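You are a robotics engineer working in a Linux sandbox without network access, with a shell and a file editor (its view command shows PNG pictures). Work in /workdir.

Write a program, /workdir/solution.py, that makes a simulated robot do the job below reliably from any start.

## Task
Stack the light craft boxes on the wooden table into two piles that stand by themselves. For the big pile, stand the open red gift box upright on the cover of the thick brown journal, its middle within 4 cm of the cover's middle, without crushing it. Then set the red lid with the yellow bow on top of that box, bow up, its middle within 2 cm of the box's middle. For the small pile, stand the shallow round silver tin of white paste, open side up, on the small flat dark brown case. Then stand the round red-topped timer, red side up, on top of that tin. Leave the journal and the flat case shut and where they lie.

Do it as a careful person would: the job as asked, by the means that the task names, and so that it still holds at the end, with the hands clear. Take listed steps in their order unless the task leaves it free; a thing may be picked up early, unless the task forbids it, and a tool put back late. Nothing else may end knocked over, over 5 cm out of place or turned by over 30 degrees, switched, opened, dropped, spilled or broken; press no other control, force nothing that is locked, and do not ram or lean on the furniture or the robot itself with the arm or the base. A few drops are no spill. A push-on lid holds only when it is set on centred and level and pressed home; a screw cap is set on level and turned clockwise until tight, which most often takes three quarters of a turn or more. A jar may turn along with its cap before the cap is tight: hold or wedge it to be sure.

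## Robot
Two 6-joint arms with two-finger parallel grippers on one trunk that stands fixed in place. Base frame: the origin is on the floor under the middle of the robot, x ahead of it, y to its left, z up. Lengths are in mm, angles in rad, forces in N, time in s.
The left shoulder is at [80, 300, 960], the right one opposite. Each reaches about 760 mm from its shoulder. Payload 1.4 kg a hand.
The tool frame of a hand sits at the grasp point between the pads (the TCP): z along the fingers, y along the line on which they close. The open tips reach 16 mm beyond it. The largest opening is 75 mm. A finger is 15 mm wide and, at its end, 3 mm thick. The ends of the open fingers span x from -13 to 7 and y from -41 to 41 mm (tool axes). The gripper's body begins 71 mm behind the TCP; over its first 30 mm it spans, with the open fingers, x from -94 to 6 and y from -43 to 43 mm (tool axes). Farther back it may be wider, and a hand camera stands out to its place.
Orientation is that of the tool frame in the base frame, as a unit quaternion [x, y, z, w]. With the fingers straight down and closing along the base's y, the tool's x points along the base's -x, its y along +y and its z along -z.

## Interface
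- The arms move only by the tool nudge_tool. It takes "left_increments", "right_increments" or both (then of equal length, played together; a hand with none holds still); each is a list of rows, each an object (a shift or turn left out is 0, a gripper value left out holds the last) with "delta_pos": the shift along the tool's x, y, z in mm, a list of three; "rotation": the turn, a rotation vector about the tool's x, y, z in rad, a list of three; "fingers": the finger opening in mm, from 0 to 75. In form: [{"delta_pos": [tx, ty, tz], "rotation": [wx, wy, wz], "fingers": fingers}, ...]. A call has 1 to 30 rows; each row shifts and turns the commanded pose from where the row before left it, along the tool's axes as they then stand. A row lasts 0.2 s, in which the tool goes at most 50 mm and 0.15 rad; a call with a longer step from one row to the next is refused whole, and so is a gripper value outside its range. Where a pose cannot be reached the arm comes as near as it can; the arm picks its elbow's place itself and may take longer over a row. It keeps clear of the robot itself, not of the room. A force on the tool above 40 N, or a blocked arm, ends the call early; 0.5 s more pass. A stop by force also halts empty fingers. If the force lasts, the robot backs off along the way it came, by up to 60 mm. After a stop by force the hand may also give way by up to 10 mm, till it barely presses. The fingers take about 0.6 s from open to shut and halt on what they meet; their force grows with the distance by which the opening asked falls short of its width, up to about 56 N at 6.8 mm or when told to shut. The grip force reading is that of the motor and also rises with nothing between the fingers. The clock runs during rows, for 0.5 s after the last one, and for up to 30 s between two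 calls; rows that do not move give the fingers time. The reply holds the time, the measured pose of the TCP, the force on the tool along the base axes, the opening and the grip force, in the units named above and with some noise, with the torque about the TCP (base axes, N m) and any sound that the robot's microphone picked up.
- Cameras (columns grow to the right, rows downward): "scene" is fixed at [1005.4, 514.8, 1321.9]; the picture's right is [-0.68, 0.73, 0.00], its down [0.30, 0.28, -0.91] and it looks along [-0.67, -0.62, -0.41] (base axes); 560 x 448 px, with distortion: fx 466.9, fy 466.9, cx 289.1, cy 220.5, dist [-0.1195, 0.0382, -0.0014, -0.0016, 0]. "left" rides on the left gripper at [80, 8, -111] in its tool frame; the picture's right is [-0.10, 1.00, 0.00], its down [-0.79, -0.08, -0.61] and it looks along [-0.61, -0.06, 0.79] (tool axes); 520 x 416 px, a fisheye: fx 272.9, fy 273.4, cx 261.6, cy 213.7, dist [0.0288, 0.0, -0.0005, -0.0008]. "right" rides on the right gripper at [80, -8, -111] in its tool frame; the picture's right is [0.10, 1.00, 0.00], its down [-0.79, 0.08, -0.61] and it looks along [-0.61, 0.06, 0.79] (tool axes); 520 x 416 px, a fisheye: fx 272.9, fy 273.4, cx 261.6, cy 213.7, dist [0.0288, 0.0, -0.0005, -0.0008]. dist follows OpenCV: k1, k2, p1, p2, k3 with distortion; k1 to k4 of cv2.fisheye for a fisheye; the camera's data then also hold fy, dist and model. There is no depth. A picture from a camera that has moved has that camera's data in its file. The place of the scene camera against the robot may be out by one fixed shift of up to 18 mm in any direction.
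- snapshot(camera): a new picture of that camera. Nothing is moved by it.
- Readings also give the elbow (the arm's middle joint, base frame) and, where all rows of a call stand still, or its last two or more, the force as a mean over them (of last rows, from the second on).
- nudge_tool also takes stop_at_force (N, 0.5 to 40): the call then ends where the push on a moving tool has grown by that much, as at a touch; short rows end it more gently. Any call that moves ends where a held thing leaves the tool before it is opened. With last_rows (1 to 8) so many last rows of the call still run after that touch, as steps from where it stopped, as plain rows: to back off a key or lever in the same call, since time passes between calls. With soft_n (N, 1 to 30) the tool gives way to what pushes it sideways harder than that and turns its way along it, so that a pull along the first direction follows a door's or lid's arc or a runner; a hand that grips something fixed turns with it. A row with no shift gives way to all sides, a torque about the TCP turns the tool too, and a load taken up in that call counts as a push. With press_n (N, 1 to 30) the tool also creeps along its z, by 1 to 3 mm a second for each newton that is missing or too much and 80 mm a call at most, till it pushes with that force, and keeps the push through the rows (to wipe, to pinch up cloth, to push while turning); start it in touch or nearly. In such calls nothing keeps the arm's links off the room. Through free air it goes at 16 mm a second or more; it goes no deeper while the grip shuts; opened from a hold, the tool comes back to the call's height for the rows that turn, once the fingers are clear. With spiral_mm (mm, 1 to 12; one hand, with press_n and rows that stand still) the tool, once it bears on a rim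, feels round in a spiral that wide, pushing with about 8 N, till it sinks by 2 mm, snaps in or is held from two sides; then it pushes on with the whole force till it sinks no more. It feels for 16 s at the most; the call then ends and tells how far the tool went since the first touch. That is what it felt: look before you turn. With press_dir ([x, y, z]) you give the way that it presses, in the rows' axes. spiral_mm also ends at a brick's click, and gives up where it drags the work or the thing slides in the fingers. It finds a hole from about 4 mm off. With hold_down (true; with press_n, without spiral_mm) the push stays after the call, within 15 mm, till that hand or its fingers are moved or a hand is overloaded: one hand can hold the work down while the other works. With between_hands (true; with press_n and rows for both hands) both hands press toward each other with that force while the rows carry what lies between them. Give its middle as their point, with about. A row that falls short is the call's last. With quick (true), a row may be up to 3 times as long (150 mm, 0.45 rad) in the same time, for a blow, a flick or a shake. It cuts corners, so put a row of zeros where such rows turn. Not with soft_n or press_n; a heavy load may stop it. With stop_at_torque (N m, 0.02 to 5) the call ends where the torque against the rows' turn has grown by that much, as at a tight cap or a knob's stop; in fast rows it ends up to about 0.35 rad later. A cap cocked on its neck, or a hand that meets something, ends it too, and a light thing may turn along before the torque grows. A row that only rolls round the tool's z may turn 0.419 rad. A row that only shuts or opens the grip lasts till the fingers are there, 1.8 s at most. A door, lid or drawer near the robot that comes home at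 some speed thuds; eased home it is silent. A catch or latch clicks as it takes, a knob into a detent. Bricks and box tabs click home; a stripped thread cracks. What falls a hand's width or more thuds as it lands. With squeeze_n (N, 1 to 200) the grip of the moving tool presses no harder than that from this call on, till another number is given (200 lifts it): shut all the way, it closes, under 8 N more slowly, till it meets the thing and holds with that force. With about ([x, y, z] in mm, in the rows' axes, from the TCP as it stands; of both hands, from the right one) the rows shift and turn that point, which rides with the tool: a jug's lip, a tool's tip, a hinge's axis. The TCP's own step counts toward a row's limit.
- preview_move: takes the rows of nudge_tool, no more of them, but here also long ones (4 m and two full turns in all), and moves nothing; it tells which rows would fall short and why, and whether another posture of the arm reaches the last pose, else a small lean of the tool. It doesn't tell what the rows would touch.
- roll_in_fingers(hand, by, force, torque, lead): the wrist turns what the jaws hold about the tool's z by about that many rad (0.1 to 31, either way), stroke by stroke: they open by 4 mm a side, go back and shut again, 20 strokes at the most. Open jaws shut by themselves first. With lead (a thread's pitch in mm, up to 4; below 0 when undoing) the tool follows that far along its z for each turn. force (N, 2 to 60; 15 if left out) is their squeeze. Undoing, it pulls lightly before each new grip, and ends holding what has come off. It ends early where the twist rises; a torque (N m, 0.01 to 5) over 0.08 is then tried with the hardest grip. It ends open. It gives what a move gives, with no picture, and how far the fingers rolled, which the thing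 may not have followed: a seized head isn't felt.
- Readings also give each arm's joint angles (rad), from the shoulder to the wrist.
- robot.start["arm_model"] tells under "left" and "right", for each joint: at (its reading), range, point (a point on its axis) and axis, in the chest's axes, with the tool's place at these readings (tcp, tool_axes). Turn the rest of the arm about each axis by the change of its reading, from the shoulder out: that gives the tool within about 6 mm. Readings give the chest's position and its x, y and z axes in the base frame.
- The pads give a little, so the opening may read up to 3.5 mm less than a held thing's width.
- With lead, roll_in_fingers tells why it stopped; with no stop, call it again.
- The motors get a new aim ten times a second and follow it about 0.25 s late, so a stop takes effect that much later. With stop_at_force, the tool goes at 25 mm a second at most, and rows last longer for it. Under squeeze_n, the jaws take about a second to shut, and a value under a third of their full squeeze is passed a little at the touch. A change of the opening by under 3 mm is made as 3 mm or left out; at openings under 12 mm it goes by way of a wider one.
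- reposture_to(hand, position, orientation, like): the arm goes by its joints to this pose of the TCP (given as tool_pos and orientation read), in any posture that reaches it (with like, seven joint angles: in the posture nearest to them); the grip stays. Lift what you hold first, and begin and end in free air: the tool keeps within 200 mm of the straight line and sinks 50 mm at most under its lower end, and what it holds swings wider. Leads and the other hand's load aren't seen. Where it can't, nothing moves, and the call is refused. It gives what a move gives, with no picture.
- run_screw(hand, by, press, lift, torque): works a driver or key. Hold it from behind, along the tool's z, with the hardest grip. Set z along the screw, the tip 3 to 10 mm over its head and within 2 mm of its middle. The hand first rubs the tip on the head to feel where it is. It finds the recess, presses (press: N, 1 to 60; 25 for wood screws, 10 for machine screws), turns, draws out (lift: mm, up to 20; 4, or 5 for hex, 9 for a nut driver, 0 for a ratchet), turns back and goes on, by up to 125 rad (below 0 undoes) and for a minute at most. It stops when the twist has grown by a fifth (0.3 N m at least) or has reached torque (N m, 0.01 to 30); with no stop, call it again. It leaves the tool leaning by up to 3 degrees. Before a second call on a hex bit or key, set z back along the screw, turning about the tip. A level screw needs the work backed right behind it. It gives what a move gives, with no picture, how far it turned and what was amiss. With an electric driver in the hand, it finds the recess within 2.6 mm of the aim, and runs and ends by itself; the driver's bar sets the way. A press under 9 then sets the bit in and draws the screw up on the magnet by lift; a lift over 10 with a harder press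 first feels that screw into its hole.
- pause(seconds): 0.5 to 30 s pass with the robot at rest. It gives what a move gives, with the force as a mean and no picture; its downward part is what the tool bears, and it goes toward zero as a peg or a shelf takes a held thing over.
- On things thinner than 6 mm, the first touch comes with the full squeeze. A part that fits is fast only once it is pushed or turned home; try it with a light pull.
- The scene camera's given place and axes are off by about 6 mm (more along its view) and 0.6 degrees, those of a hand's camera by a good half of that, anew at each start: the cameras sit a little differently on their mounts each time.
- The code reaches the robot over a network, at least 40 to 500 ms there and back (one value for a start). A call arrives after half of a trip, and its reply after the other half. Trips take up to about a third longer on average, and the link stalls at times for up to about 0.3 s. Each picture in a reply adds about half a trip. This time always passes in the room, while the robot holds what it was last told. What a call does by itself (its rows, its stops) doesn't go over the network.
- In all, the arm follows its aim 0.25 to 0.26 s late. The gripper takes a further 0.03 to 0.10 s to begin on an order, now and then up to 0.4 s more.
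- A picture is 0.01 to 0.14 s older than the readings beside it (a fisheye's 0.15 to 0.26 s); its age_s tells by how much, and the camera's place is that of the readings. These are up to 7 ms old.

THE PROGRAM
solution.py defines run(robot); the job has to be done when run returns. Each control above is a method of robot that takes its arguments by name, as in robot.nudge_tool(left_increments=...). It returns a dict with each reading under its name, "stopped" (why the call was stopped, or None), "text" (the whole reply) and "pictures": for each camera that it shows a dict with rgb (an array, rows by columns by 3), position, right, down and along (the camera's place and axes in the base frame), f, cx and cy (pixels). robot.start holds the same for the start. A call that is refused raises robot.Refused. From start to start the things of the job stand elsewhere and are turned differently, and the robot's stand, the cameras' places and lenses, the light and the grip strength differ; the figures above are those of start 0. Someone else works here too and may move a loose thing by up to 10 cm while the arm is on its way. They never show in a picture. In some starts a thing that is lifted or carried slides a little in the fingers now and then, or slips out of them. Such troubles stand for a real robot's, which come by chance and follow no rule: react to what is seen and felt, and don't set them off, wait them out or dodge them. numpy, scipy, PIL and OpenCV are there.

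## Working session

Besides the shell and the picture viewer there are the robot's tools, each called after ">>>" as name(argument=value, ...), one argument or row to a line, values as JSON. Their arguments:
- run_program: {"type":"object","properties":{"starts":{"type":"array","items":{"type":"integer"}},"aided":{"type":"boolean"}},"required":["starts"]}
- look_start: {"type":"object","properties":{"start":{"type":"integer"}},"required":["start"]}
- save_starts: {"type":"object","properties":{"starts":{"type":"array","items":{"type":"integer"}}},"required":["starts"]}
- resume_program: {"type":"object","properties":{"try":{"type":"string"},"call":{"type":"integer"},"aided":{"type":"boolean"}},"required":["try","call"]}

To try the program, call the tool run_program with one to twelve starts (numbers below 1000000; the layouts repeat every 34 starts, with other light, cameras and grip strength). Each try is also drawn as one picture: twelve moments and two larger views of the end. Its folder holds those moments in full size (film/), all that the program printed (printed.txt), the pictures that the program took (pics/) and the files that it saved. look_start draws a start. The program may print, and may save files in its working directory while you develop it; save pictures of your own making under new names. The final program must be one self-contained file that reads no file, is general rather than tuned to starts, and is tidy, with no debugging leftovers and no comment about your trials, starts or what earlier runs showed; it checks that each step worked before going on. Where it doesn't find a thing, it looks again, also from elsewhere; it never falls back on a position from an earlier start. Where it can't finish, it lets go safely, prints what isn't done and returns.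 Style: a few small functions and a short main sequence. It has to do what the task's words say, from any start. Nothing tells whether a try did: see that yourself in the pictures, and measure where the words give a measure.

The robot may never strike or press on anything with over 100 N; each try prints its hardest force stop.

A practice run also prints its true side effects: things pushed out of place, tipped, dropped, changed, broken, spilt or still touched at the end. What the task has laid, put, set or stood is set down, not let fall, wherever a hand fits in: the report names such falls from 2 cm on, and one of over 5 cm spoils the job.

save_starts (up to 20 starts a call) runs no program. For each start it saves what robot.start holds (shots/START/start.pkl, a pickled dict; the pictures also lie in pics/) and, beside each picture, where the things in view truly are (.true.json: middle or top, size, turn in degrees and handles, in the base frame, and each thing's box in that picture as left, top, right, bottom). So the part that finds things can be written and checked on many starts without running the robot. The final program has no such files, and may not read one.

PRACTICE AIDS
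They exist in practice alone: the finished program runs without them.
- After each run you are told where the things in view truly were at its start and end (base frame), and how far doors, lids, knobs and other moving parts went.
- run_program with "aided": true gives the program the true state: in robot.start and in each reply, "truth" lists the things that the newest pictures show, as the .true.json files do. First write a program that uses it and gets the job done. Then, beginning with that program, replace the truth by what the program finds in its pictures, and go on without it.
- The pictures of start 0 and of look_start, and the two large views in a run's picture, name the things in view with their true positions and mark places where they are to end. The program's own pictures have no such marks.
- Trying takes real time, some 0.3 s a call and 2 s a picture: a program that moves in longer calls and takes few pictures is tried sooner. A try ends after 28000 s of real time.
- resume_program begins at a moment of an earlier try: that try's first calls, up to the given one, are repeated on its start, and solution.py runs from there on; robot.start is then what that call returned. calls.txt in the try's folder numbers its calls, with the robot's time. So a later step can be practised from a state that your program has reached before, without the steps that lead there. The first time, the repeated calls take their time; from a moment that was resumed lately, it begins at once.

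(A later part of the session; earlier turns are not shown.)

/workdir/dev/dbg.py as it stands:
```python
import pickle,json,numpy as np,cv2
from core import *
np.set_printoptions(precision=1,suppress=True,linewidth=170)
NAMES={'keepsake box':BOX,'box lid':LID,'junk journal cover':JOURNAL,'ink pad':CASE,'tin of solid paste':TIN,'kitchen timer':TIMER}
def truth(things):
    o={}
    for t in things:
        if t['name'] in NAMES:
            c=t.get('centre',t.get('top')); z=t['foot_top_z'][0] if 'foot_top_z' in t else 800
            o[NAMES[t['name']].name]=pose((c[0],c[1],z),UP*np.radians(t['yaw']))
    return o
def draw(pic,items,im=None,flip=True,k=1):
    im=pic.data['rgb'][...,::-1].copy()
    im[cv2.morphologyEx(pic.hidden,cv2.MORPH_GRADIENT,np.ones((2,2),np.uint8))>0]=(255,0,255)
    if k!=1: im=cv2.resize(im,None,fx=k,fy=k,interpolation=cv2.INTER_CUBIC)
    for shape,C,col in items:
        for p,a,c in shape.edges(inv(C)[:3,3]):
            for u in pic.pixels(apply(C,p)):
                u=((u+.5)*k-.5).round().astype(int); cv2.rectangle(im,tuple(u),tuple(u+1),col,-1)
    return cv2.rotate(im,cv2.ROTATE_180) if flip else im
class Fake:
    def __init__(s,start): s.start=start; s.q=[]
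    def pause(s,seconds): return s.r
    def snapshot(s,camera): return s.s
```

```bash
cd /workdir; ls; ls dev; cat dev/sol_wrap.py; cat dev/wrap.py; cat dev/lg.sh
```

```text
dev
pics
runs
shots
solution.py
start0
__pycache__
ba.pkl
ba.py
cam_004_start0.pkl
cam_004_start2.pkl
cam_004_start34.pkl
core.py
core_old.py
dbg.py
err.py
errfit.py
exp1.py
exp2.py
exp3.py
exp4.py
exp5.py
fing.py
kin.py
lay.py
lg.sh
m.png
m2.png
mont.py
mv.py
ortho.py
sc0.png
sc12.png
sc24.png
sh.py
sol_wrap.py
state.pkl
t1.py
t10.py
t2.py
t3.py
t4.py
t5.py
t6.py
t7.py
t8.py
t9.py
vis0.py
wrap.py
z.py
zoom.png
import sys
sys.path.insert(0,'/workdir/dev')
from wrap import run
"""dev wrapper: logs around core"""
import core,pickle,traceback,time,cv2,numpy as np
from core import *
from dbg import draw,truth
np.set_printoptions(precision=1,suppress=True,linewidth=170)
F=None; LOOKS=[]; STATE={'items':[],'pic':None,'n':0,'tag':''}
def log(*a): print(*a,file=F,flush=True)
def flush():
    if STATE['pic'] is not None: cv2.imwrite('v%02d_%s.jpg'%(STATE['n'],STATE['tag']),draw(STATE['pic'],STATE['items']),[1,88])
def rpy(T): return np.degrees(Rotation.from_matrix(T[:3,:3]).as_euler('xyz'))
class Spy:
    def __init__(s,r): s.r=r; s.start=r.start; s.Refused=r.Refused; s.calls=0; s.truth=None
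    def __getattr__(s,k):
        def f(**kw):
            s.calls+=1; o=getattr(s.r,k)(**kw)
            if k=='snapshot': s.truth=o.get('truth')
            if k=='nudge_tool':
                m=[l for l in o['text'].split('\n') if not l.startswith(('t:','left_','right_','chest')) and 'joints allow' not in l]
                if m or o['stopped']: log('   !!',s.calls,o['stopped'],' '.join(m)[:300])
            return o
        return f
import inspect
def hook(cls,name,fn):
    old=getattr(cls,name); setattr(cls,name,lambda *a,**k: fn(old,*a,**k))
def look(old,H):
    flush(); p=old(H); STATE.update(items=[],pic=p,n=STATE['n']+1,tag=inspect.stack()[2].function)
    tr=H.robot.truth
    LOOKS.append(dict(n=STATE['n'],tag=STATE['tag'],hand=H.name,reply={k:v for k,v in H.reply.items() if k!='text'},data=p.data,error=H.error.copy(),doubt=H.doubt.copy(),mount=H.mount,load=H.load and H.load.name,load_pose=H.load_pose,truth=tr,fits=[]))
    log('look',STATE['n'],STATE['tag'],H.name,'call',H.robot.calls,'t%.0f'%H.reply['t'],H.tool[:3,3],'w',H.opening)
    if tr: log('     T',' | '.join('%s %s y%d t%s z%d'%(t['name'][-5:],[int(x) for x in t['centre'][:2]],t['yaw'],t['tilt'],t['foot_top_z'][0]) for t in tr if t['name'] in ({'right':('keepsake box','box lid'),'left':('tin of solid paste','kitchen timer')}[H.name])))
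    return p
RES=[]
def match(old,H,pic,shape,guess,loose=False):
    o=old(H,pic,shape,guess,loose); RES.append((o,guess,o[1].values[6:]@inv(H.doubt)@o[1].values[6:])); return o
def locate(old,H,pic,shape,guesses,loose=False,*a,**k):
    RES.clear(); e=H.error.copy(); guesses=list(guesses); ok=old(H,pic,shape,guesses,loose,*a,**k); o=H.where(shape) if ok else None
    RES.sort(key=lambda r:-r[0][1].match*r[0][1].seen**.3)
    LOOKS[-1]['fits'].append((shape.name,guesses,loose,o))
    txt=' '.join('%.2f/%.2f/%.0f'%(r[0][1].match,r[0][1].seen,r[2]) for r in RES[:1 if len(guesses)==9 else 2])
    if o is not None:
        STATE['items'].append((shape,inv(H.tool@H.mount)@o,(0,255,0)))
        log('  ',shape.name,'loose'*loose,o[:3,3],rpy(o),'d',(o-guesses[0])[:2,3] if len(guesses)==9 else 'S',txt,'err',np.r_[np.degrees(H.error[1:6]),H.error[6]])
    else:
        (T,r),g,_=RES[0]
        if len(guesses)==9: STATE['items'].append((shape,inv(corrected(H.reading,e+r.values[6:],H.side)@H.mount)@T,(0,0,255)))
        log('  ',shape.name,'loose'*loose,'NONE',len(guesses),T[:3,3],txt)
    return ok
LAST={}
def fit_(old,*a,**k): r=old(*a,**k); LAST.setdefault('all',[]).append(r); return r
def check_load(old,H,pic):
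    LAST['all']=[]; b=H.load_pose
    try: return old(H,pic)
    finally:
        r=max(LAST['all'],key=lambda r:r.match); d=H.load_pose@inv(b); log('   load',H.load.name,d[:3,3],rpy(d),'%.2f/%.2f n%d'%(r.match,r.seen,len(LAST['all'])),'at',(H.tool@H.load_pose)[:3,3],rpy(H.tool@H.load_pose)); STATE['items'].append((H.load,inv(H.mount)@H.load_pose,(0,255,255)))
def home_in(old,H,tool,*a):
    c=H.robot.calls
    try: old(H,tool,*a)
    finally: log('   home',H.robot.calls-c,'miss',(H.tool-tool)[:3,3],'turn %.1f'%np.degrees(norm(turn_between(H.tool,tool))),'lead',(H.command-H.reading)[:3,3],'slack %.0f'%joints(H.command,H.side)[1])
def lower(old,H,tool):
    c=H.robot.calls; o=old(H,tool); log('   lower',H.robot.calls-c,'miss',(H.tool-tool)[:3,3],'lead',(H.command-H.reading)[:3,3],'call',H.robot.calls); return o
def grip(old,H,*a):
    old(H,*a)
    if a[0]<3: log('   grip',a,H.opening,H.reply[H.name+'_grasp_force'],'call',H.robot.calls)
def pick_up(old,H,shape,place,hold):
    log('PICK',shape.name,'tilt %.0f'%(180-np.degrees(np.arccos(hold[2,2]))),'heading %.0f'%heading_of(place),'bearing %.0f'%H.bearing(place)); return old(H,shape,place,hold)
MOVES=[]
def send(old,H,rows,**k):
    before=H.reading
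    try: return old(H,rows,**k)
    finally: MOVES.append(dict(hand=H.name,call=H.robot.calls,before=before,command=H.command.copy(),reading=H.reading,q=H.reply[H.name+'_joint angles'],f=H.reply[H.name+'_ft_force'],load=H.load and H.load.name,rows=len(rows),by=[f.function for f in inspect.stack()[2:7]]))
hook(Hand,'send',send)
hook(Hand,'look',look);hook(Hand,'match',match);hook(Hand,'locate',locate);hook(core,'fit',fit_);hook(Hand,'check_load',check_load)
hook(Hand,'home_in',home_in);hook(Hand,'lower',lower);hook(Hand,'grip',grip);hook(core,'pick_up',pick_up)
core.print=lambda *a: (print(*a),log('PRINT',*a))
def run(robot):
    global F; F=open('log.txt','w')
    try: core.run(Spy(robot))
    except Exception: traceback.print_exc(file=F); print(traceback.format_exc()[-500:])
    finally: flush(); F.flush(); pickle.dump(LOOKS,open('looks.pkl','wb')); pickle.dump(MOVES,open('moves.pkl','wb'))
#!/bin/bash
# lg.sh RUN [pattern] : compact log
f=$(ls -d /workdir/runs/$1* | tail -1)/log.txt
sed -E 's/ +/ /g; s/\[ /[/g; s/\. / /g; s/\.\]/]/g' $f | cut -c1-${W:-175}
```

```bash
cd /workdir; ls runs | tail -20; cat dev/mv.py; cat dev/z.py; cat dev/t10.py; cat dev/t3.py; cat dev/t9.py
```

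```text
010_start8
011_start8
012_start8
013_start0
014_start8
015_start8
016_start8
017_start1
017_start2
017_start3
018_start1
019_start1
020_start1
021_start1
022_start13
022_start24
022_start26
022_start27
022_start29
022_start31
import pickle,glob,sys,numpy as np
from core import *
np.set_printoptions(precision=1,suppress=True,linewidth=170)
d=sorted(glob.glob('/workdir/runs/'+sys.argv[1]+'*'))[-1]
M=pickle.load(open(d+'/moves.pkl','rb')); a,b=int(sys.argv[2]),int(sys.argv[3])
m=[x for x in M if a<=x['call']<=b]; ref=m[0]['reading']; side=1 if m[0]['hand']=='left' else -1
for x in m:
    by=[f for f in x['by'] if f not in('<lambda>','steer','send')]
    print(x['call'],by[0][:7],x['rows'],'pos',(x['reading']-ref)[:3,3],'rot',np.degrees(ref[:3,:3]@turn_between(ref,x['reading'])),'lead',(x['command']-x['reading'])[:3,3],'qlag',np.degrees(joints(x['command'],side)[0]-joints(x['reading'],side)[0])[1:4],'f',np.array(x['f']))
# zoomed overlays of chosen looks:  z.py run n,n,n [k] [crop]
import sys,glob
from dbg import *
from mont import mont
SH={s.name:s for s in SHAPES}
def hand_of(L):
    H=Hand.__new__(Hand); H.name=L['hand']; H.side=1 if H.name=='left' else -1; H.reply=L['reply']; H.error=L['error'].copy(); H.doubt=L['doubt'].copy(); H.mount=L['mount']; H.load=SH.get(L['load']); H.load_pose=L['load_pose']; H.command=H.reading; H.known={}
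    return H
def pic_of(L,H):
    p=Picture(L['data']); p.hide(PALM,inv(H.mount))
    for side in(1,-1): p.hide((FINGER+(0,H.opening/2,0))*(1,side,1),inv(H.mount))
    return p
def looks(run): return pickle.load(open(sorted(glob.glob(f'/workdir/runs/{run}*'))[-1]+'/looks.pkl','rb'))
def redo(L,k=2,verbose=True):
    H=hand_of(L); p=pic_of(L,H); it=[]
    if H.load:
        try: H.check_load(p)
        except Trouble as t: print(t)
        it.append((H.load,inv(H.mount)@H.load_pose,(0,255,255)))
    for name,g,loose,o in L['fits'][:1]:
        T,r=H.match(p,SH[name],g[0] if o is None else o,loose); it.append((SH[name],inv(corrected(H.reading,H.error+r.values[6:],H.side)@H.mount)@T,(0,255,0)))
        if verbose: print(L['n'],name,'%.2f/%.2f'%(r.match,r.seen),T[:3,3])
    return draw(p,it,k=k)
if __name__=='__main__':
    A=looks(sys.argv[1]); k=int(sys.argv[3]) if len(sys.argv)>3 else 2
    c=[int(x) for x in sys.argv[4].split(',')] if len(sys.argv)>4 else (0,0,520,416)
    ns=[int(n) for n in sys.argv[2].split(',')]
    mont([redo(A[n-1],k)[c[1]*k:c[3]*k,c[0]*k:c[2]*k] for n in ns],int(sys.argv[5]) if len(sys.argv)>5 else 2,'m.png',labels=ns)
from z import *
ims=[]
for run,n in [a.split(':') for a in sys.argv[2:]]:
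    L=looks(run)[int(n)-1]; H=hand_of(L); p=pic_of(L,H); it=[]
    if H.load: H.check_load(p)
    sh=SH[sys.argv[1]]
    for name,g,loose,o in L['fits']:
        if name!=sh.name: continue
        T,r=max((H.match(p,sh,x) for x in g),key=lambda t:t[1].match); C=inv(corrected(H.reading,H.error+r.values[6:],H.side)@H.mount)@T; print(run,n,'%.2f/%.2f'%(r.match,r.seen),T[:3,3]); break
    k=3; im=draw(p,[],k=k,flip=False)
    for pts,al,cue in sh.edges(inv(C)[:3,3]):
        px,nm,found,iv=p.find_edges(C,pts,al,cue,2); c=p.pixels(apply(C,pts))
        for u,v,f,i,q in zip(c,px,found,iv,apply(C,pts)):
            if i: col=(0,0,255) if not f else (0,255,0) if norm(u-v)<max(1.4,.9*273/norm(q)) else (0,255,255); u=((u+.5)*k-.5).round().astype(int); cv2.rectangle(im,tuple(u),tuple(u+1),col,-1)
    c=(p.pixels(apply(C,np.array([[0,0,10.]])))[0]*k).astype(int); im=np.pad(im,((400,400),(400,400),(0,0)))
    ims.append(im[c[1]+400-250:c[1]+400+250,c[0]+400-330:c[0]+400+330][::-1,::-1].copy())
mont(ims,3,'m.png')
from lay import *
import core,time
d=pickle.load(open('../shots/0/start.pkl','rb')); F=Fake(d); R,L=Hand(F,'right'),Hand(F,'left')
SH={s.name:s for s in SHAPES}
for s in range(34):
    P=layout(s); t='%2d'%s
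    for H in(R,L):
        H.known={}
        for k in P: H.expect(SH[k],P[k])
    for H,sh,b in((R,BOX,JOURNAL),(R,LID,BOX),(L,TIN,CASE),(L,TIMER,TIN)):
        c=plan(H,sh,b)
        if c is None:
            t+=f' | {sh.name} NONE'; hold=GRIPS[sh.name].holds[-1]
            if sh is LID:
                ok=[tl for tl in(25,35,45) if plan_pick(H,LID,bow_hold(0,tl)) is not None]; H.expect(LID,P['lid']@level_pose(0,90)); t+=f'{ok}{plan(H,sh,b) is not None}'
        else: hold,pl=c; t+=' | %s t%2.0f h%4.0f'%(sh.name,180-np.degrees(np.arccos(hold[2,2])),wrap(heading_of(pl)-H.bearing(pl)))
        spot=plan_put(H,sh,b,hold)
        if spot is None: t+=' NOPUT'; break
        H.expect(sh,way_down(sh,spot)[-1]); t+='>%3.0f'%wrap(heading_of(spot)-H.bearing(spot))
        if sh is BOX: t+=' back%2.0f'%apart(spot,P['journal'])
    print(t)
# offline replay of the estimator with and without reconcile
from z import *
import core,sys
from lay import layout
for run in sys.argv[1:]:
    A=looks(run)
    for hand in('right','left'):
        out={}
        for mode in(0,1):
            H=None; rec=[]
            for L in [l for l in A if l['hand']==hand]:
                G=hand_of(L)
                if H is not None: G.error,G.doubt,G.known=H.error,H.doubt+spread(0,.002,.002,.003,.003,.003,1),H.known
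                H=G; p=pic_of(L,H)
                if not mode: H.known={}
                if H.load: H.known.pop(H.load.name,None); 
                if H.load:
                    try: H.check_load(p)
                    except Trouble: pass
                for name,g,loose,o in L['fits']:
                    if o is not None and not loose:
                        C=inv(corrected(H.reading,L['error'],H.side)@H.mount)
                        H.locate(p,SH[name],[pose((x,y,0))@o for x,y in((0,0),(10,0),(-10,0),(0,10),(0,-10))],seen=.08)
                tz=None
                if H.load and H.load.name in('tin','timer'): tz=(H.tool@H.load_pose)[2,3]-truth(L['truth'])[H.load.name][2,3]
                rec.append((L['n'],L['tag'],H.reading,H.error.copy(),tz))
            out[mode]=rec
            side=H.side
            print(run,hand,'rec'*mode or '   ','dz vs final',' '.join('%d'%round((corrected(r,e,side)-corrected(r,rec[-1][3],side))[2,3]) for n,t,r,e,tz in rec if t in('pick_up','sight'))[:70],'| load dz',' '.join('%.0f'%tz for *_,tz in rec if tz is not None),'| err',np.r_[np.degrees(H.error[1:6]),H.error[6]])
```

```bash
cd /workdir/dev; ./lg.sh 022_start24 | sed -n 1,140p
```

```text
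look 1 survey right call 4 t8 [300 -212.9 1098.7] w 74.9
 T e box [556, -295] y86 t0 z800 | x lid [476, -105] y123 t0 z800
 lid [481.6 -101.2 800 ] [0 0 123.4] d S 1.00/1.00/0 1.00/1.00/1 err [-0.1 0.1 -0.1 0.4 0.3 -0.4]
 box [558.7 -291.3 800 ] [-0 -0 86.8] d S 0.95/0.91/2 0.28/1.00/0 err [0.1 -0.5 0.9 0.6 0.3 2.3]
 timer [512.4 308.2 800 ] [-0 0 -0] d S 1.00/1.00/0 0.51/1.00/0 err [-0 -0.4 1 0.6 0.1 2.2]
 tin [433.6 72.4 800 ] [0 -0 0] d S 0.97/1.00/0 0.70/1.00/0 err [0.1 -0.5 1 0.6 0.1 2.2]
 case [573.2 76.6 800 ] [0 0 92.5] d S 1.00/1.00/0 0.66/0.88/1 err [0 -0.4 1 0.5 0.2 2.2]
 journal [786.3 -120.7 800 ] [-0 -0 -76.6] d S 1.00/1.00/0 0.99/1.00/1 err [0.4 -0.6 0.7 0.5 0.1 2.2]
look 2 find right call 7 t17 [679.3 -140.7 908.8] w 74.9
 T e box [556, -295] y86 t0 z800 | x lid [476, -105] y123 t0 z800
 journal [782.9 -127 800 ] [0 -0 -77] d [-3.4 -6.3] 0.88/1.00/1 err [0.8 -0.9 0.8 0.3 0.6 2 ]
look 3 find right call 10 t21 [525.2 -285.9 999 ] w 74.9
 T e box [556, -295] y86 t0 z800 | x lid [476, -105] y123 t0 z800
 box [552.8 -294.5 800 ] [-0.1 0 85.8] d [-6.5 -1.5] 0.91/0.97/1 err [0.7 -0.5 0.7 0.4 0.7 3 ]
PICK box tilt 72 heading -4 bearing 1
look 4 pick_up right call 13 t25 [483.6 -224.6 947.4] w 74.9
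 T e box [469, -316] y86 t0 z800 | x lid [476, -105] y123 t0 z800
 box [488.2 -315.2 799.9] [-0.1 -0 87.5] d [-64.6 -20.7] 1.00/0.35/2 err [0.9 -1 1 0.4 0.6 4.4]
PRINT Trying again: the box is no longer where it was.
look 5 find right call 19 t32 [453.5 -307.7 998.3] w 74.9
 T e box [469, -316] y86 t0 z800 | x lid [476, -105] y123 t0 z800
 box [467.5 -314.9 800 ] [-0.1 -0 86.3] d [-20.7 0.2] 0.97/0.98/1 err [0.8 -0.2 0.5 0.5 0.6 4.9]
look 6 find right call 22 t37 [686 -146.8 928.7] w 74.9
 T e box [469, -316] y86 t0 z800 | x lid [476, -105] y123 t0 z800
 journal [779.7 -123.9 800 ] [-0 0 -77.3] d [3 4.8] 0.98/1.00/1 err [0.7 -0.1 0.3 0.4 0.5 5 ]
PICK box tilt 72 heading -4 bearing -2
look 7 pick_up right call 25 t42 [399.7 -246.1 942.6] w 74.9
 T e box [469, -316] y86 t0 z800 | x lid [476, -105] y123 t0 z800
 box [467.7 -309.1 800 ] [-0.1 0 89.6] d [-1 6.3] 0.93/0.60/0 err [0.6 -0 0.1 0.5 0.5 4.6]
 home 1 miss [1 1 1.7] turn 0.6 lead [-1.3 -1.6 -4.5] slack 348
look 8 pick_up right call 29 t46 [454.1 -244 890.7] w 74.9
 T e box [469, -316] y86 t0 z800 | x lid [476, -105] y123 t0 z800
 box [468.5 -314.7 800 ] [-0.1 -0 85.8] d [0.8 -5.5] 1.00/0.44/0 err [0.5 0.2 -0 0.4 0.4 4.8]
 home 2 miss [-0.4 0.2 0.6] turn 0.8 lead [0.4 -2.2 -6 ] slack 340
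 grip (2.5,) 2.1 54.5 call 33
 grip (0, 11) 2.8 13.7 call 34
look 9 sight right call 39 t58 [571.8 -243.7 1023.1] w 2.8
 T e box [556, -307] y82 t25 z909 | x lid [476, -105] y123 t0 z800
 load box [-0.2 -0.4 0.1] [-0.7 -0 -0.1] 1.00/0.34 n1 at [538.8 -303.1 936.1] [-0 24.8 -7.4]
 journal [781 -127.7 800 ] [-0 0 -77.1] d [-0.7 -4.4] 0.98/1.00/0 err [0.6 0.2 -0.1 0.6 0.3 4.7]
look 10 put_box right call 42 t64 [748.7 -66.9 946.2] w 2.8
 T e box [766, -131] y95 t1 z855 | x lid [476, -105] y123 t0 z800
 load box [0 0 -0] [-0 -0 -0] 0.91/0.34 n1 at [767 -128.2 856.3] [0.2 0.7 5.2]
 home 1 miss [-0.8 0.5 -3 ] turn 0.4 lead [3.7 -1.6 3 ] slack 5
 lower 10 miss [4 0.9 0.7] lead [-2.3 -1.9 -13.8] call 53
look 11 find right call 59 t80 [664.1 -151.3 968 ] w 74.5
 T e box [764, -130] y103 t0 z837 | x lid [476, -105] y123 t0 z800
 box [766.6 -127.6 837 ] [0 -0 12.8] d [-5.7 2.2] 1.00/1.00/0 err [0.5 0.2 0.1 0.5 0.3 5.4]
look 12 find right call 62 t84 [447.1 -112 947.3] w 74.5
 T e box [764, -130] y103 t0 z837 | x lid [476, -105] y123 t0 z800
 lid [474.1 -99.9 800 ] [0 0 123.7] d [-2.4 1.8] 1.00/0.99/1 err [0.5 0.2 0 0.7 0.2 3.9]
PICK lid tilt 63 heading -56 bearing 26
look 13 pick_up right call 65 t89 [434.7 -51.2 905.9] w 74.5
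 T e box [764, -130] y103 t0 z837 | x lid [476, -105] y123 t0 z800
 lid [475.9 -102.4 800.1] [0.1 -0 124.6] d [1.8 -2.5] 0.92/1.00/1 err [0.4 0.2 -0.2 0.5 0.5 2.6]
 home 1 miss [-1.2 0.9 -1.5] turn 0.5 lead [0.7 -3.5 -3.7] slack 82
look 14 pick_up right call 69 t94 [451.7 -76.6 847.5] w 74.5
 T e box [764, -130] y103 t0 z837 | x lid [476, -105] y123 t0 z800
 lid [476.4 -103.8 800 ] [0 -0 124.9] d [0.5 -1.3] 0.99/0.96/0 err [0.4 0.1 -0.2 0.5 0.5 3 ]
 home 3 miss [-0.4 -0.6 -0.9] turn 0.7 lead [2.1 -0.1 4.2] slack 81
 grip (0, 15) 17.5 14.2 call 74
 home 3 miss [-0.5 -0.8 -3.6] turn 0.6 lead [3.2 -1.1 5.3] slack 32
look 15 sight right call 83 t113 [722.6 -131.2 1000.8] w 17.5
 T e box [764, -130] y103 t0 z837 | x lid [753, -124] y-167 t11 z940
 load lid [0 -0 -0.4] [-0.4 0.5 -0.3] 1.00/0.96 n1 at [759.9 -124.1 956.8] [-8 -6.5 14 ]
 box [766.9 -128.1 837 ] [0 -0 12.4] d [-1.7 -0.5] 0.98/0.52/0 err [0.4 0.1 -0.1 0.5 0.5 3.1]
 home 2 miss [1.4 0.2 -3.8] turn 0.8 lead [-0.2 0 11 ] slack 35
 home 2 miss [0.1 -0.9 -0.2] turn 0.6 lead [0.5 2.3 14.7] slack 44
 home 6 miss [1.8 -0.5 2.6] turn 0.7 lead [-4.4 -4.3 -24.2] slack 35
 lower 2 miss [2.1 -0.3 22.2] lead [-7.7 -4 -40.3] call 96
 home 2 miss [0.6 -0.5 -1.8] turn 0.5 lead [-0.3 2.9 16.6] slack 35
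look 16 sight right call 101 t131 [722.2 -130.8 1002.5] w 17.5
 T e box [763, -131] y102 t0 z837 | x lid [752, -126] y-169 t4 z951
 load lid [-2.2 0.1 -2.9] [-1.7 0.3 4.2] 0.99/0.95 n1 at [756.5 -120.7 961.4] [-2.9 -6.2 12.4]
 box [765.4 -125.6 837 ] [0 -0 11.3] d [-1.5 2.5] 0.98/0.52/0 err [0.5 0.2 -0.1 0.5 0.5 3 ]
 home 2 miss [-0.3 0.8 2.7] turn 0.8 lead [0.6 1.8 14.4] slack 37
 home 3 miss [-0.5 0.9 1.5] turn 0.4 lead [1 0.9 8.9] slack 46
 home 6 miss [1.8 -0.1 3.4] turn 1.0 lead [-2.8 -5.6 -25.9] slack 36
 lower 2 miss [6.9 0.1 23.8] lead [-12.3 -5.8 -43.7] call 115
 home 1 miss [0.5 -0.8 -0.5] turn 0.6 lead [0.5 2.3 12.5] slack 35
look 17 sight right call 119 t149 [722.5 -128.1 1001.3] w 17.5
 T e box [764, -131] y102 t0 z837 | x lid [752, -124] y-170 t5 z949
 load lid [-1 0.3 -1.3] [-1.2 0.4 2.7] 1.00/0.94 n1 at [756.2 -119.4 961.3] [-4.5 -6.2 11.6]
 box [765.2 -125.3 837 ] [0 -0 11.6] d [-0.2 0.2] 0.99/0.53/0 err [0.4 0.2 -0.1 0.5 0.5 3.2]
 home 2 miss [0.2 0.7 -0 ] turn 0.6 lead [0.2 0.9 13.4] slack 38
 home 3 miss [0.6 0.1 1.5] turn 0.6 lead [-0.9 1.1 9.8] slack 48
 home 6 miss [1.9 0.5 3.5] turn 1.1 lead [-2.7 -6 -26.7] slack 37
 lower 2 miss [3.1 0.5 22.3] lead [-7.6 -7 -42.8] call 133
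 home 2 miss [0.5 0.1 -1.8] turn 0.2 lead [-1 1.7 17.2] slack 39
look 18 sight right call 138 t168 [723.5 -127.5 998.3] w 17.5
 T e box [763, -132] y101 t0 z837 | x lid [752, -123] y-169 t5 z947
 load lid [-1.1 -0.2 -1.5] [-1.3 0.4 2.7] 0.97/0.93 n1 at [756.3 -118.7 960.2] [-4.7 -6.5 12.1]
 box [764.2 -126.6 837 ] [0 -0 10.5] d [-1 -1.2] 0.97/0.53/0 err [0.5 0.2 -0.1 0.5 0.5 3.1]
 home 3 miss [-0.3 -0.2 1.1] turn 0.2 lead [-0.8 1.9 15.4] slack 42
 home 6 miss [0 0.3 4.2] turn 0.8 lead [-0.8 0.9 -6 ] slack 49
 home 3 miss [-0.5 0.3 -2.1] turn 0.6 lead [3 -2.3 -0.2] slack 37
 lower 10 miss [2.6 0 1.4] lead [-8.4 -2.5 -23.2] call 161
look 19 find right call 167 t195 [662.5 -148.8 1008.1] w 74.5
 T e box [773, -132] y100 t0 z837 | x lid [772, -132] y-170 t0 z908
 lid [775.8 -129.7 908 ] [0 -0 9.2] d [7 0.1] 0.93/1.00/1 err [0.4 0.2 -0.2 0.4 0.5 3 ]
look 20 survey left call 170 t200 [299.4 215.3 1100.8] w 74.9
 T paste [437, 69] y-58 t0 z800 | timer [518, 300] y127 t0 z800
 lid NONE 10 [531 251.8 800 ] 0.16/1.00/0 0.15/1.00/0
 box NONE 10 [754.3 224.4 800 ] 0.34/0.96/0 0.32/0.96/0
 timer [519.5 298.7 800 ] [-0 0 0] d S 1.00/1.00/0 1.00/1.00/1 err [-0.2 0.1 0.1 0 0.1 -0.1]
 tin [437 70.1 800 ] [-0 -0 -0] d S 1.00/1.00/0 0.62/1.00/0 err [0.1 0.1 0.1 0.3 0.2 -0 ]
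 case [574.7 74.2 800 ] [0 0 91.9] d S 1.00/1.00/0 1.00/1.00/0 err [0 0.2 0.1 0.3 0.3 -0.3]
 journal NONE 10 [673.9 442.6 800 ] 0.67/1.00/0 0.66/1.00/1
look 21 find left call 173 t207 [507.4 101.6 938.8] w 74.9
 T paste [437, 69] y-58 t0 z800 | timer [518, 300] y127 t0 z800
 case [575.2 69.4 800 ] [0 0 91.6] d [0.5 -4.8] 0.97/1.00/0 err [0.4 0.1 -0.3 0.1 0.9 -0.4]
look 22 find left call 176 t210 [394.7 89.7 950.1] w 74.9
 T paste [437, 69] y-58 t0 z800 | timer [518, 300] y127 t0 z800
 tin [435.8 64.5 800 ] [-0 -0 -0] d [-1.6 -4.3] 0.98/1.00/0 err [0.4 0.1 -0.3 -0.1 0.9 0.3]
PICK tin tilt 30 heading -30 bearing -32
look 23 pick_up left call 179 t212 [403.9 82.3 876.6] w 74.9
 T paste [437, 69] y-58 t0 z800 | timer [518, 300] y127 t0 z800
 tin [435.8 65.1 800 ] [-0 -0 -0] d [-0 0.6] 0.95/1.00/0 err [0.5 -0 -0.2 -0.1 0.9 0.8]
 home 1 miss [0 -0.7 0.8] turn 0.3 lead [-0.8 1.6 -4.5] slack 201
look 24 pick_up left call 183 t216 [402.1 84.2 826.8] w 74.9
 T paste [437, 69] y-58 t0 z800 | timer [518, 300] y127 t0 z800
 tin [435.9 66.3 800 ] [-0 -0 0] d [0.1 1.2] 0.91/1.00/0 err [0.5 0 -0.2 -0.1 0.9 0.7]
 home 1 miss [-0.3 -0.4 0 ] turn 0.3 lead [-0.7 1.4 -3.7] slack 200
 home 1 miss [-0.8 -0.3 -0.1] turn 0.1 lead [1.5 1.2 -2.5] slack 164
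 grip (0, 16) 71.0 12.0 call 187
look 25 sight left call 192 t226 [567.7 71.5 885.1] w 71.0
 T paste [571, 70] y-58 t0 z859 | timer [518, 300] y127 t0 z800
 load tin [-0.2 -0.3 0.3] [-0.2 -0.5 0.1] 0.96/0.72 n1 at [571.1 69.1 858.7] [0.2 -0 -28 ]
 case [575.9 71.6 800 ] [0 0 91.4] d [1.4 3 ] 0.82/0.69/0 err [0.5 0 -0.2 0 0.7 0.6]
look 26 put_round left call 195 t229 [570.3 74.5 859.5] w 71.0
 T paste [574, 73] y-58 t0 z833 | timer [518, 300] y127 t0 z800
 load tin [-0.3 -0.1 0.3] [-0.1 -0.5 0.1] 1.00/0.72 n1 at [574.1 71.8 833 ] [0.4 -0.2 -28.3]
 home 5 miss [-0.2 -0.2 -3.1] turn 0.4 lead [2.3 -0.9 3.9] slack 36
 lower 6 miss [2.1 -1.4 0.2] lead [0.6 0.1 -6.4] call 206
look 27 find left call 212 t243 [508.6 97 951.8] w 74.9
 T paste [578, 72] y-58 t0 z816 | timer [518, 300] y127 t0 z800
 tin [578.2 68.4 815 ] [-0 0 -28.6] d [2.2 -3.2] 1.00/1.00/0 err [0.5 0.1 -0.1 0.1 0.8 0.8]
look 28 find left call 215 t247 [469.9 292.6 970.8] w 74.9
 T paste [578, 72] y-58 t0 z816 | timer [518, 300] y127 t0 z800
 timer [516.1 301.7 800 ] [-0 0 0] d [-2.9 4 ] 0.96/1.00/0 err [0.4 0 0.1 0.2 0.4 0.6]
```

```bash
cd /workdir/dev; python3 mv.py 022_start24 79 162 | cut -c1-170
```

```text
79 home_in 2 pos [0. 0. 0.] rot [0. 0. 0.] lead [ 1.1 -2.5 -7.6] qlag [ 0.2  1.3 -1.4] f [0.6 0.5 1.4]
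80 home_in 1 pos [ -2.3  -1.1 -17.4] rot [-0.3  1.1 -0. ] lead [ 3.1 -1.9  3.6] qlag [ 0.1 -0.2 -0.9] f [2.5 0.7 1.3]
81 home_in 1 pos [ -0.7  -1.5 -11.4] rot [-0.5  0.4  0.2] lead [ 3.2 -1.1  5.3] qlag [ 0.2 -0.7 -0.5] f [-7.6 -1.2 -3. ]
84 home_in 1 pos [  1.1  -2.8 -11. ] rot [-0.4 -0.3 -0.6] lead [0.7 0.7 7.9] qlag [-0.4 -0.4 -0.1] f [-5.6 -1.6 -1.1]
85 home_in 1 pos [ -0.1  -0.5 -11.4] rot [-0.5 -0.2 -0.5] lead [-0.2  0.  11. ] qlag [-0.9  0.1 -0.4] f [8.3 2.5 0. ]
86 home_in 2 pos [ -4.1  -1.2 -29.4] rot [-0.1  0.5 -1. ] lead [ 0.7  1.8 15.2] qlag [-1.1  0.1 -1. ] f [8.4 0.7 0.4]
87 home_in 1 pos [ -3.6  -0.1 -28.9] rot [-0.   0.1 -1. ] lead [ 0.5  2.3 14.7] qlag [-1.2  0.5 -1.5] f [-0.9 -1.4 -0.4]
88 home_in 2 pos [ 6.5 -3.6 -9.4] rot [ 0.9 -2.3 -0.9] lead [ 1.7 -0.8 -4.8] qlag [ 0.6 -0.1 -0.5] f [4.1 1.  1.4]
89 home_in 3 pos [  9.7  -5.1 -20. ] rot [ 1.  -1.9 -1. ] lead [ 1.6 -3.  -9.5] qlag [ 1.  -0.4  0.3] f [-13.4  -4.1  -0.4]
90 home_in 1 pos [ 11.4  -6.8 -21.7] rot [ 1.2 -1.9 -0.5] lead [  0.5  -3.9 -14.7] qlag [ 1.3 -0.6  1.2] f [-5.4 -0.1  1. ]
91 home_in 1 pos [ 12.4  -7.6 -23.1] rot [ 1.  -1.6 -0.7] lead [ -1.2  -4.3 -18.8] qlag [ 1.2 -0.1  1.4] f [-0.2  0.5  1.6]
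92 home_in 1 pos [ 12.7  -7.6 -23.6] rot [ 0.8 -1.4 -0.8] lead [ -3.   -4.9 -22.6] qlag [1.1 0.6 1.4] f [5.  1.2 3. ]
93 home_in 1 pos [ 12.3  -8.8 -26. ] rot [ 0.4 -1.  -1. ] lead [ -4.4  -4.3 -24.2] qlag [0.9 1.2 1.2] f [2.6 0.7 3.2]
94 glide 5 pos [ 17.9 -13.6 -33.7] rot [ 3.9  5.  -0.7] lead [ -5.8  -3.9 -33.5] qlag [2.  0.1 2.6] f [-9.2 -1.3  0.9]
95 lower 1 pos [ 18.  -13.5 -33.9] rot [ 4.   5.  -0.8] lead [ -5.9  -3.7 -36.8] qlag [2.  1.  1.8] f [-5.  -1.4  2.9]
96 lower 1 pos [ 19.8 -13.2 -33.9] rot [ 4.1  4.4 -0.7] lead [ -7.7  -4.  -40.3] qlag [1.9 1.4 2.1] f [-2.9 -1.2  5. ]
97 move 13 pos [-1.8 -3.  -9.6] rot [ 0.1  1.4 -0.9] lead [ 0.1  2.2 14. ] qlag [-1.1  0.3 -1. ] f [ 3.6  0.6 -0.3]
98 home_in 1 pos [ -1.8  -1.6 -11.2] rot [ 0.   0.5 -0.8] lead [ 0.3  2.6 15.6] qlag [-1.1  0.2 -1.1] f [7.8 1.9 0.4]
99 home_in 1 pos [-1.  -1.2 -9.4] rot [ 0.1 -0.  -0.9] lead [-0.3  2.9 16.6] qlag [-1.3  0.3 -1.1] f [8.7 1.1 1.5]
102 home_in 2 pos [-1.6  1.9 -7.9] rot [-2.3 -1.4 -1.4] lead [ 0.4  2.7 15.1] qlag [-1.   0.2 -1.3] f [4.1 0.6 0.6]
103 home_in 1 pos [-1.3  3.2 -7.2] rot [-3.3 -2.1 -1.7] lead [ 0.6  1.8 14.4] qlag [-0.9 -0.2 -0.8] f [ 1.9  0.6 -0.5]
104 home_in 3 pos [ -2.5   3.7 -23.4] rot [-3.6 -2.4 -1.8] lead [ 0.2  1.9 11.6] qlag [-0.8  0.1 -0.9] f [6.5 1.6 1.3]
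105 home_in 1 pos [ -3.4   4.  -27.6] rot [-3.8 -2.4 -2.1] lead [0.6 1.9 9.8] qlag [-0.6  0.1 -0.8] f [-1.2 -0.9 -1.3]
106 home_in 1 pos [ -3.6   5.  -29.4] rot [-4.1 -2.6 -2.2] lead [1.  0.9 8.9] qlag [-0.5 -0.2 -0.5] f [-4.8 -1.8 -2.2]
107 home_in 2 pos [  6.8  -1.1 -15.9] rot [-3.8 -3.9 -2.3] lead [ 2.3 -1.2 -4.6] qlag [ 0.9 -1.1  0.6] f [-8.3 -1.3 -0.2]
108 home_in 2 pos [  9.6  -2.5 -21.7] rot [-3.6 -3.3 -1.5] lead [  2.8  -3.3 -10.8] qlag [ 1.4 -1.   0.5] f [-4.  -0.8  0.3]
109 home_in 1 pos [ 12.3  -3.6 -24.8] rot [-3.4 -3.2 -1.7] lead [  1.2  -4.5 -15. ] qlag [ 1.4 -0.5  0.8] f [-12.   -1.6  -0.7]
110 home_in 1 pos [ 12.2  -4.3 -25.1] rot [-3.6 -3.1 -2. ] lead [  0.2  -5.2 -19.5] qlag [ 1.5 -0.1  0.8] f [0.4 0.5 2.6]
111 home_in 1 pos [ 12.7  -4.4 -25.7] rot [-3.6 -3.3 -2. ] lead [ -1.3  -5.9 -23.5] qlag [1.5 0.  1.4] f [4.3 1.5 2.3]
112 home_in 1 pos [ 12.8  -5.5 -27.4] rot [-3.6 -3.  -2.4] lead [ -2.8  -5.6 -25.9] qlag [1.4 0.4 1.5] f [-11.   -1.9  -0.3]
113 glide 5 pos [ 21.4 -10.4 -34. ] rot [ 0.4  2.9 -2. ] lead [ -7.7  -5.3 -37.5] qlag [1.7 1.  2.6] f [-11.5  -1.8   0.6]
114 lower 1 pos [ 23.1 -10.  -34.1] rot [ 0.6  2.  -2.1] lead [-10.9  -5.4 -40.9] qlag [1.4 1.7 3.2] f [5.4 1.9 5.6]
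115 lower 1 pos [ 24.5  -9.6 -34.8] rot [ 0.7  1.4 -2. ] lead [-12.3  -5.8 -43.7] qlag [1.4 1.9 3.6] f [7.2 2.  5.8]
116 move 14 pos [-2.3  0.5 -9.2] rot [-4.1 -0.5 -2.1] lead [ 1.2  1.9 11.3] qlag [-0.6 -0.2 -0.9] f [9.9 2.3 0.8]
117 home_in 1 pos [ -0.5   1.6 -10.4] rot [-4.1 -1.6 -2.1] lead [ 0.5  2.3 12.5] qlag [-0.8 -0.1 -0.7] f [-1.  -0.1 -0.2]
120 home_in 2 pos [  0.1   2.9 -11.2] rot [-5.6 -2.5 -2. ] lead [ 0.4  1.4 13.3] qlag [-0.9  0.2 -1.1] f [ 7.3  2.3 -0.5]
121 home_in 1 pos [  0.2   2.8 -11.3] rot [-6.3 -3.2 -2.2] lead [ 0.2  0.9 13.4] qlag [-1.   0.3 -1. ] f [14.   3.7  0.7]
122 home_in 3 pos [ -1.8   2.9 -27.3] rot [-6.7 -3.3 -2. ] lead [ 0.2  1.4 12.6] qlag [-1.1  0.8 -1.6] f [5.  0.9 0.2]
123 home_in 1 pos [ -1.5   3.8 -29.4] rot [-6.6 -3.9 -2. ] lead [-0.4  1.2 10.7] qlag [-1.   0.6 -1.1] f [11.8  2.6  0.7]
124 home_in 1 pos [ -1.5   3.8 -30.8] rot [-6.4 -4.1 -2. ] lead [-0.9  1.1  9.8] qlag [-0.9  0.4 -0.5] f [5.5 1.4 0.7]
125 home_in 2 pos [  7.1  -1.2 -16.3] rot [-6.4 -5.5 -2.2] lead [ 1.4 -1.5 -4.7] qlag [ 0.7 -0.8  0.7] f [-11.7  -2.7  -1.5]
126 home_in 2 pos [ 10.9  -3.4 -23. ] rot [-6.5 -4.8 -1.8] lead [  1.4  -2.9 -10.7] qlag [ 1.1 -0.5  0.5] f [-12.   -2.2  -1.4]
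127 home_in 1 pos [ 11.5  -3.7 -24. ] rot [-6.5 -4.8 -1.8] lead [  1.7  -4.4 -17. ] qlag [ 1.6 -0.7  0.8] f [-6.1 -2.2  1.4]
128 home_in 1 pos [ 13.2  -4.4 -26.9] rot [-6.4 -4.6 -1.8] lead [  0.3  -5.3 -20.7] qlag [ 1.6 -0.3  1.1] f [-12.7  -3.   -0.8]
129 home_in 1 pos [ 13.7  -5.1 -27.7] rot [-6.4 -4.6 -1.8] lead [ -1.2  -5.6 -24.1] qlag [ 1.7 -0.1  1.5] f [-9.2 -2.6  0.7]
130 home_in 1 pos [ 13.9  -5.2 -28.7] rot [-6.3 -4.6 -2. ] lead [ -2.7  -6.  -26.7] qlag [1.6 0.1 2. ] f [-7.1 -1.3  2.2]
131 glide 5 pos [ 19.6  -9.5 -37.7] rot [-3.3  1.8 -1.6] lead [ -5.1  -6.8 -36. ] qlag [ 2.4 -0.4  3. ] f [-9.9 -1.6  1.2]
132 lower 1 pos [ 19.7  -9.7 -37.7] rot [-3.3  1.8 -1.6] lead [ -5.7  -6.7 -39.5] qlag [2.2 0.8 2. ] f [-3.9  0.4  3.9]
133 lower 1 pos [ 21.6  -9.4 -37.9] rot [-3.1  1.2 -1.6] lead [ -7.6  -7.  -42.8] qlag [2.1 1.2 2.4] f [-4.8 -0.1  4.4]
134 move 14 pos [  0.5   0.6 -13.3] rot [-6.8 -1.6 -1.7] lead [-0.6  1.4 14. ] qlag [-1.4  1.  -1.6] f [9.9 2.9 1.1]
135 home_in 1 pos [  0.    1.3 -13.5] rot [-6.9 -2.7 -1.9] lead [-0.5  1.9 15.9] qlag [-1.3  0.6 -1.4] f [13.3  4.3  0.7]
136 home_in 1 pos [  0.6   2.2 -13. ] rot [-6.9 -3.5 -1.9] lead [-1.   1.7 17.2] qlag [-1.4  0.3 -0.8] f [8.  2.1 0.5]
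139 home_in 2 pos [  0.3   1.9 -10.2] rot [-8.3 -4.6 -3.1] lead [-1.   1.5 14.4] qlag [-1.3  0.5 -0.9] f [10.1  2.  -0.2]
140 home_in 1 pos [  0.4   1.5 -10.3] rot [-8.7 -4.6 -2.9] lead [-1.2  1.7 14.5] qlag [-1.3  0.7 -1.3] f [ 6.8  2.1 -0.2]
141 home_in 1 pos [ -0.2   1.4 -11.2] rot [-9.6 -4.8 -3.3] lead [-0.8  1.9 15.4] qlag [-1.3  0.5 -1.1] f [ 0.7 -0.4 -1. ]
142 home_in 3 pos [ -2.2   2.1 -26.1] rot [-9.5 -5.1 -3.3] lead [-0.4  2.6 12.6] qlag [-1.   0.5 -1.2] f [ 1.  -0.3 -0.9]
143 home_in 1 pos [ -1.9   3.  -27.6] rot [-9.4 -5.5 -3.3] lead [-0.6  2.7  8.3] qlag [-0.7  0.5 -1.1] f [ 0.1  0.3 -0.1]
144 home_in 1 pos [ -1.7   3.3 -28.1] rot [-9.3 -5.9 -3.4] lead [-0.9  2.6  4.2] qlag [-0.3  0.1 -0.3] f [7.1 2.6 0.7]
145 home_in 1 pos [ -2.    4.1 -29. ] rot [-9.2 -5.9 -3.4] lead [-0.8  1.8  0.9] qlag [-0.1 -0.1  0.2] f [-0.5 -0.5  0.2]
146 home_in 1 pos [ -2.1   4.2 -28.8] rot [-9.1 -5.9 -3.4] lead [-0.7  1.  -2.7] qlag [ 0.3 -0.4  0.7] f [6.1 0.9 0.5]
147 home_in 1 pos [ -2.    3.6 -29.1] rot [-9.2 -5.7 -3.4] lead [-0.8  0.9 -6. ] qlag [ 0.6 -0.5  0.9] f [-2.6 -0.3 -0.4]
148 home_in 2 pos [  6.7  -1.7 -35. ] rot [-9.4 -4.9 -3.5] lead [ 1.7 -1.7 -3.5] qlag [ 0.8 -1.2  1.1] f [-9.1 -2.2 -1. ]
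149 home_in 1 pos [  9.8  -4.9 -37. ] rot [-9.4 -4.3 -3.3] lead [ 2.9 -2.2 -1.5] qlag [ 0.8 -1.1  0.4] f [-12.7  -3.6  -1.4]
150 home_in 1 pos [ 11.5  -6.  -35.3] rot [-9.5 -4.4 -3.2] lead [ 3.  -2.3 -0.2] qlag [ 0.7 -0.9 -0.1] f [-15.5  -3.1  -2.1]
151 glide 5 pos [ 18.8 -10.9 -46. ] rot [-5.4  1.6 -3.1] lead [ 2.3 -1.9 -2.2] qlag [ 0.8 -1.   0.3] f [-14.9  -3.7  -1.6]
152 lower 1 pos [ 19.2 -10.9 -48.2] rot [-5.5  1.7 -3. ] lead [ 1.7 -1.7 -3.5] qlag [ 0.5 -0.  -0.5] f [-9.  -2.5 -1.2]
153 lower 1 pos [ 19.2 -10.8 -48. ] rot [-5.5  1.7 -3. ] lead [ 1.3 -1.7 -7.2] qlag [ 0.3  1.1 -1.5] f [-1.5  0.6  1.1]
154 lower 1 pos [ 19.4 -10.6 -50.5] rot [-5.4  1.6 -3. ] lead [ 1.1 -1.9 -8.2] qlag [ 0.4  1.2 -1.5] f [0.6 1.5 2.3]
155 lower 1 pos [ 21.5 -10.3 -52. ] rot [-5.1  0.7 -3. ] lead [ -1.5  -2.1 -10.2] qlag [ 0.3  0.9 -0.2] f [6.2 2.  2.2]
156 lower 1 pos [ 22.8 -10.1 -54.7] rot [-4.8 -0.1 -3. ] lead [ -4.1  -2.4 -11. ] qlag [-0.   1.   0.9] f [6.9 2.6 1.5]
157 lower 1 pos [ 22.6 -10.4 -57.1] rot [-4.7 -0.6 -3.1] lead [ -5.7  -2.2 -12.1] qlag [-0.1  1.   1.5] f [7.2 1.7 1.8]
158 lower 1 pos [ 22.2  -9.9 -58.4] rot [-4.4 -1.  -3.2] lead [ -7.   -2.7 -14.3] qlag [-0.2  1.4  1.7] f [12.7  3.5  1.3]
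159 lower 1 pos [ 21.  -10.3 -59.5] rot [-4.2 -1.4 -3.2] lead [ -7.4  -2.6 -16.7] qlag [0.  1.1 2.1] f [7.2 1.7 1.6]
160 lower 1 pos [ 20.7 -10.3 -59.6] rot [-4.2 -1.7 -3.2] lead [ -8.1  -2.6 -20.1] qlag [0.1 1.4 2. ] f [7.7 3.  3.5]
161 lower 1 pos [ 21.  -10.4 -60. ] rot [-4.2 -1.8 -3.2] lead [ -8.4  -2.5 -23.2] qlag [0.3 1.7 1.7] f [7.  2.2 3.2]
162 grip 1 pos [ 22.7 -10.5 -56.8] rot [-3.8 -3.  -3.3] lead [-10.1  -2.4 -26.4] qlag [0.5 1.  3.4] f [10.4  2.8  1.9]
```

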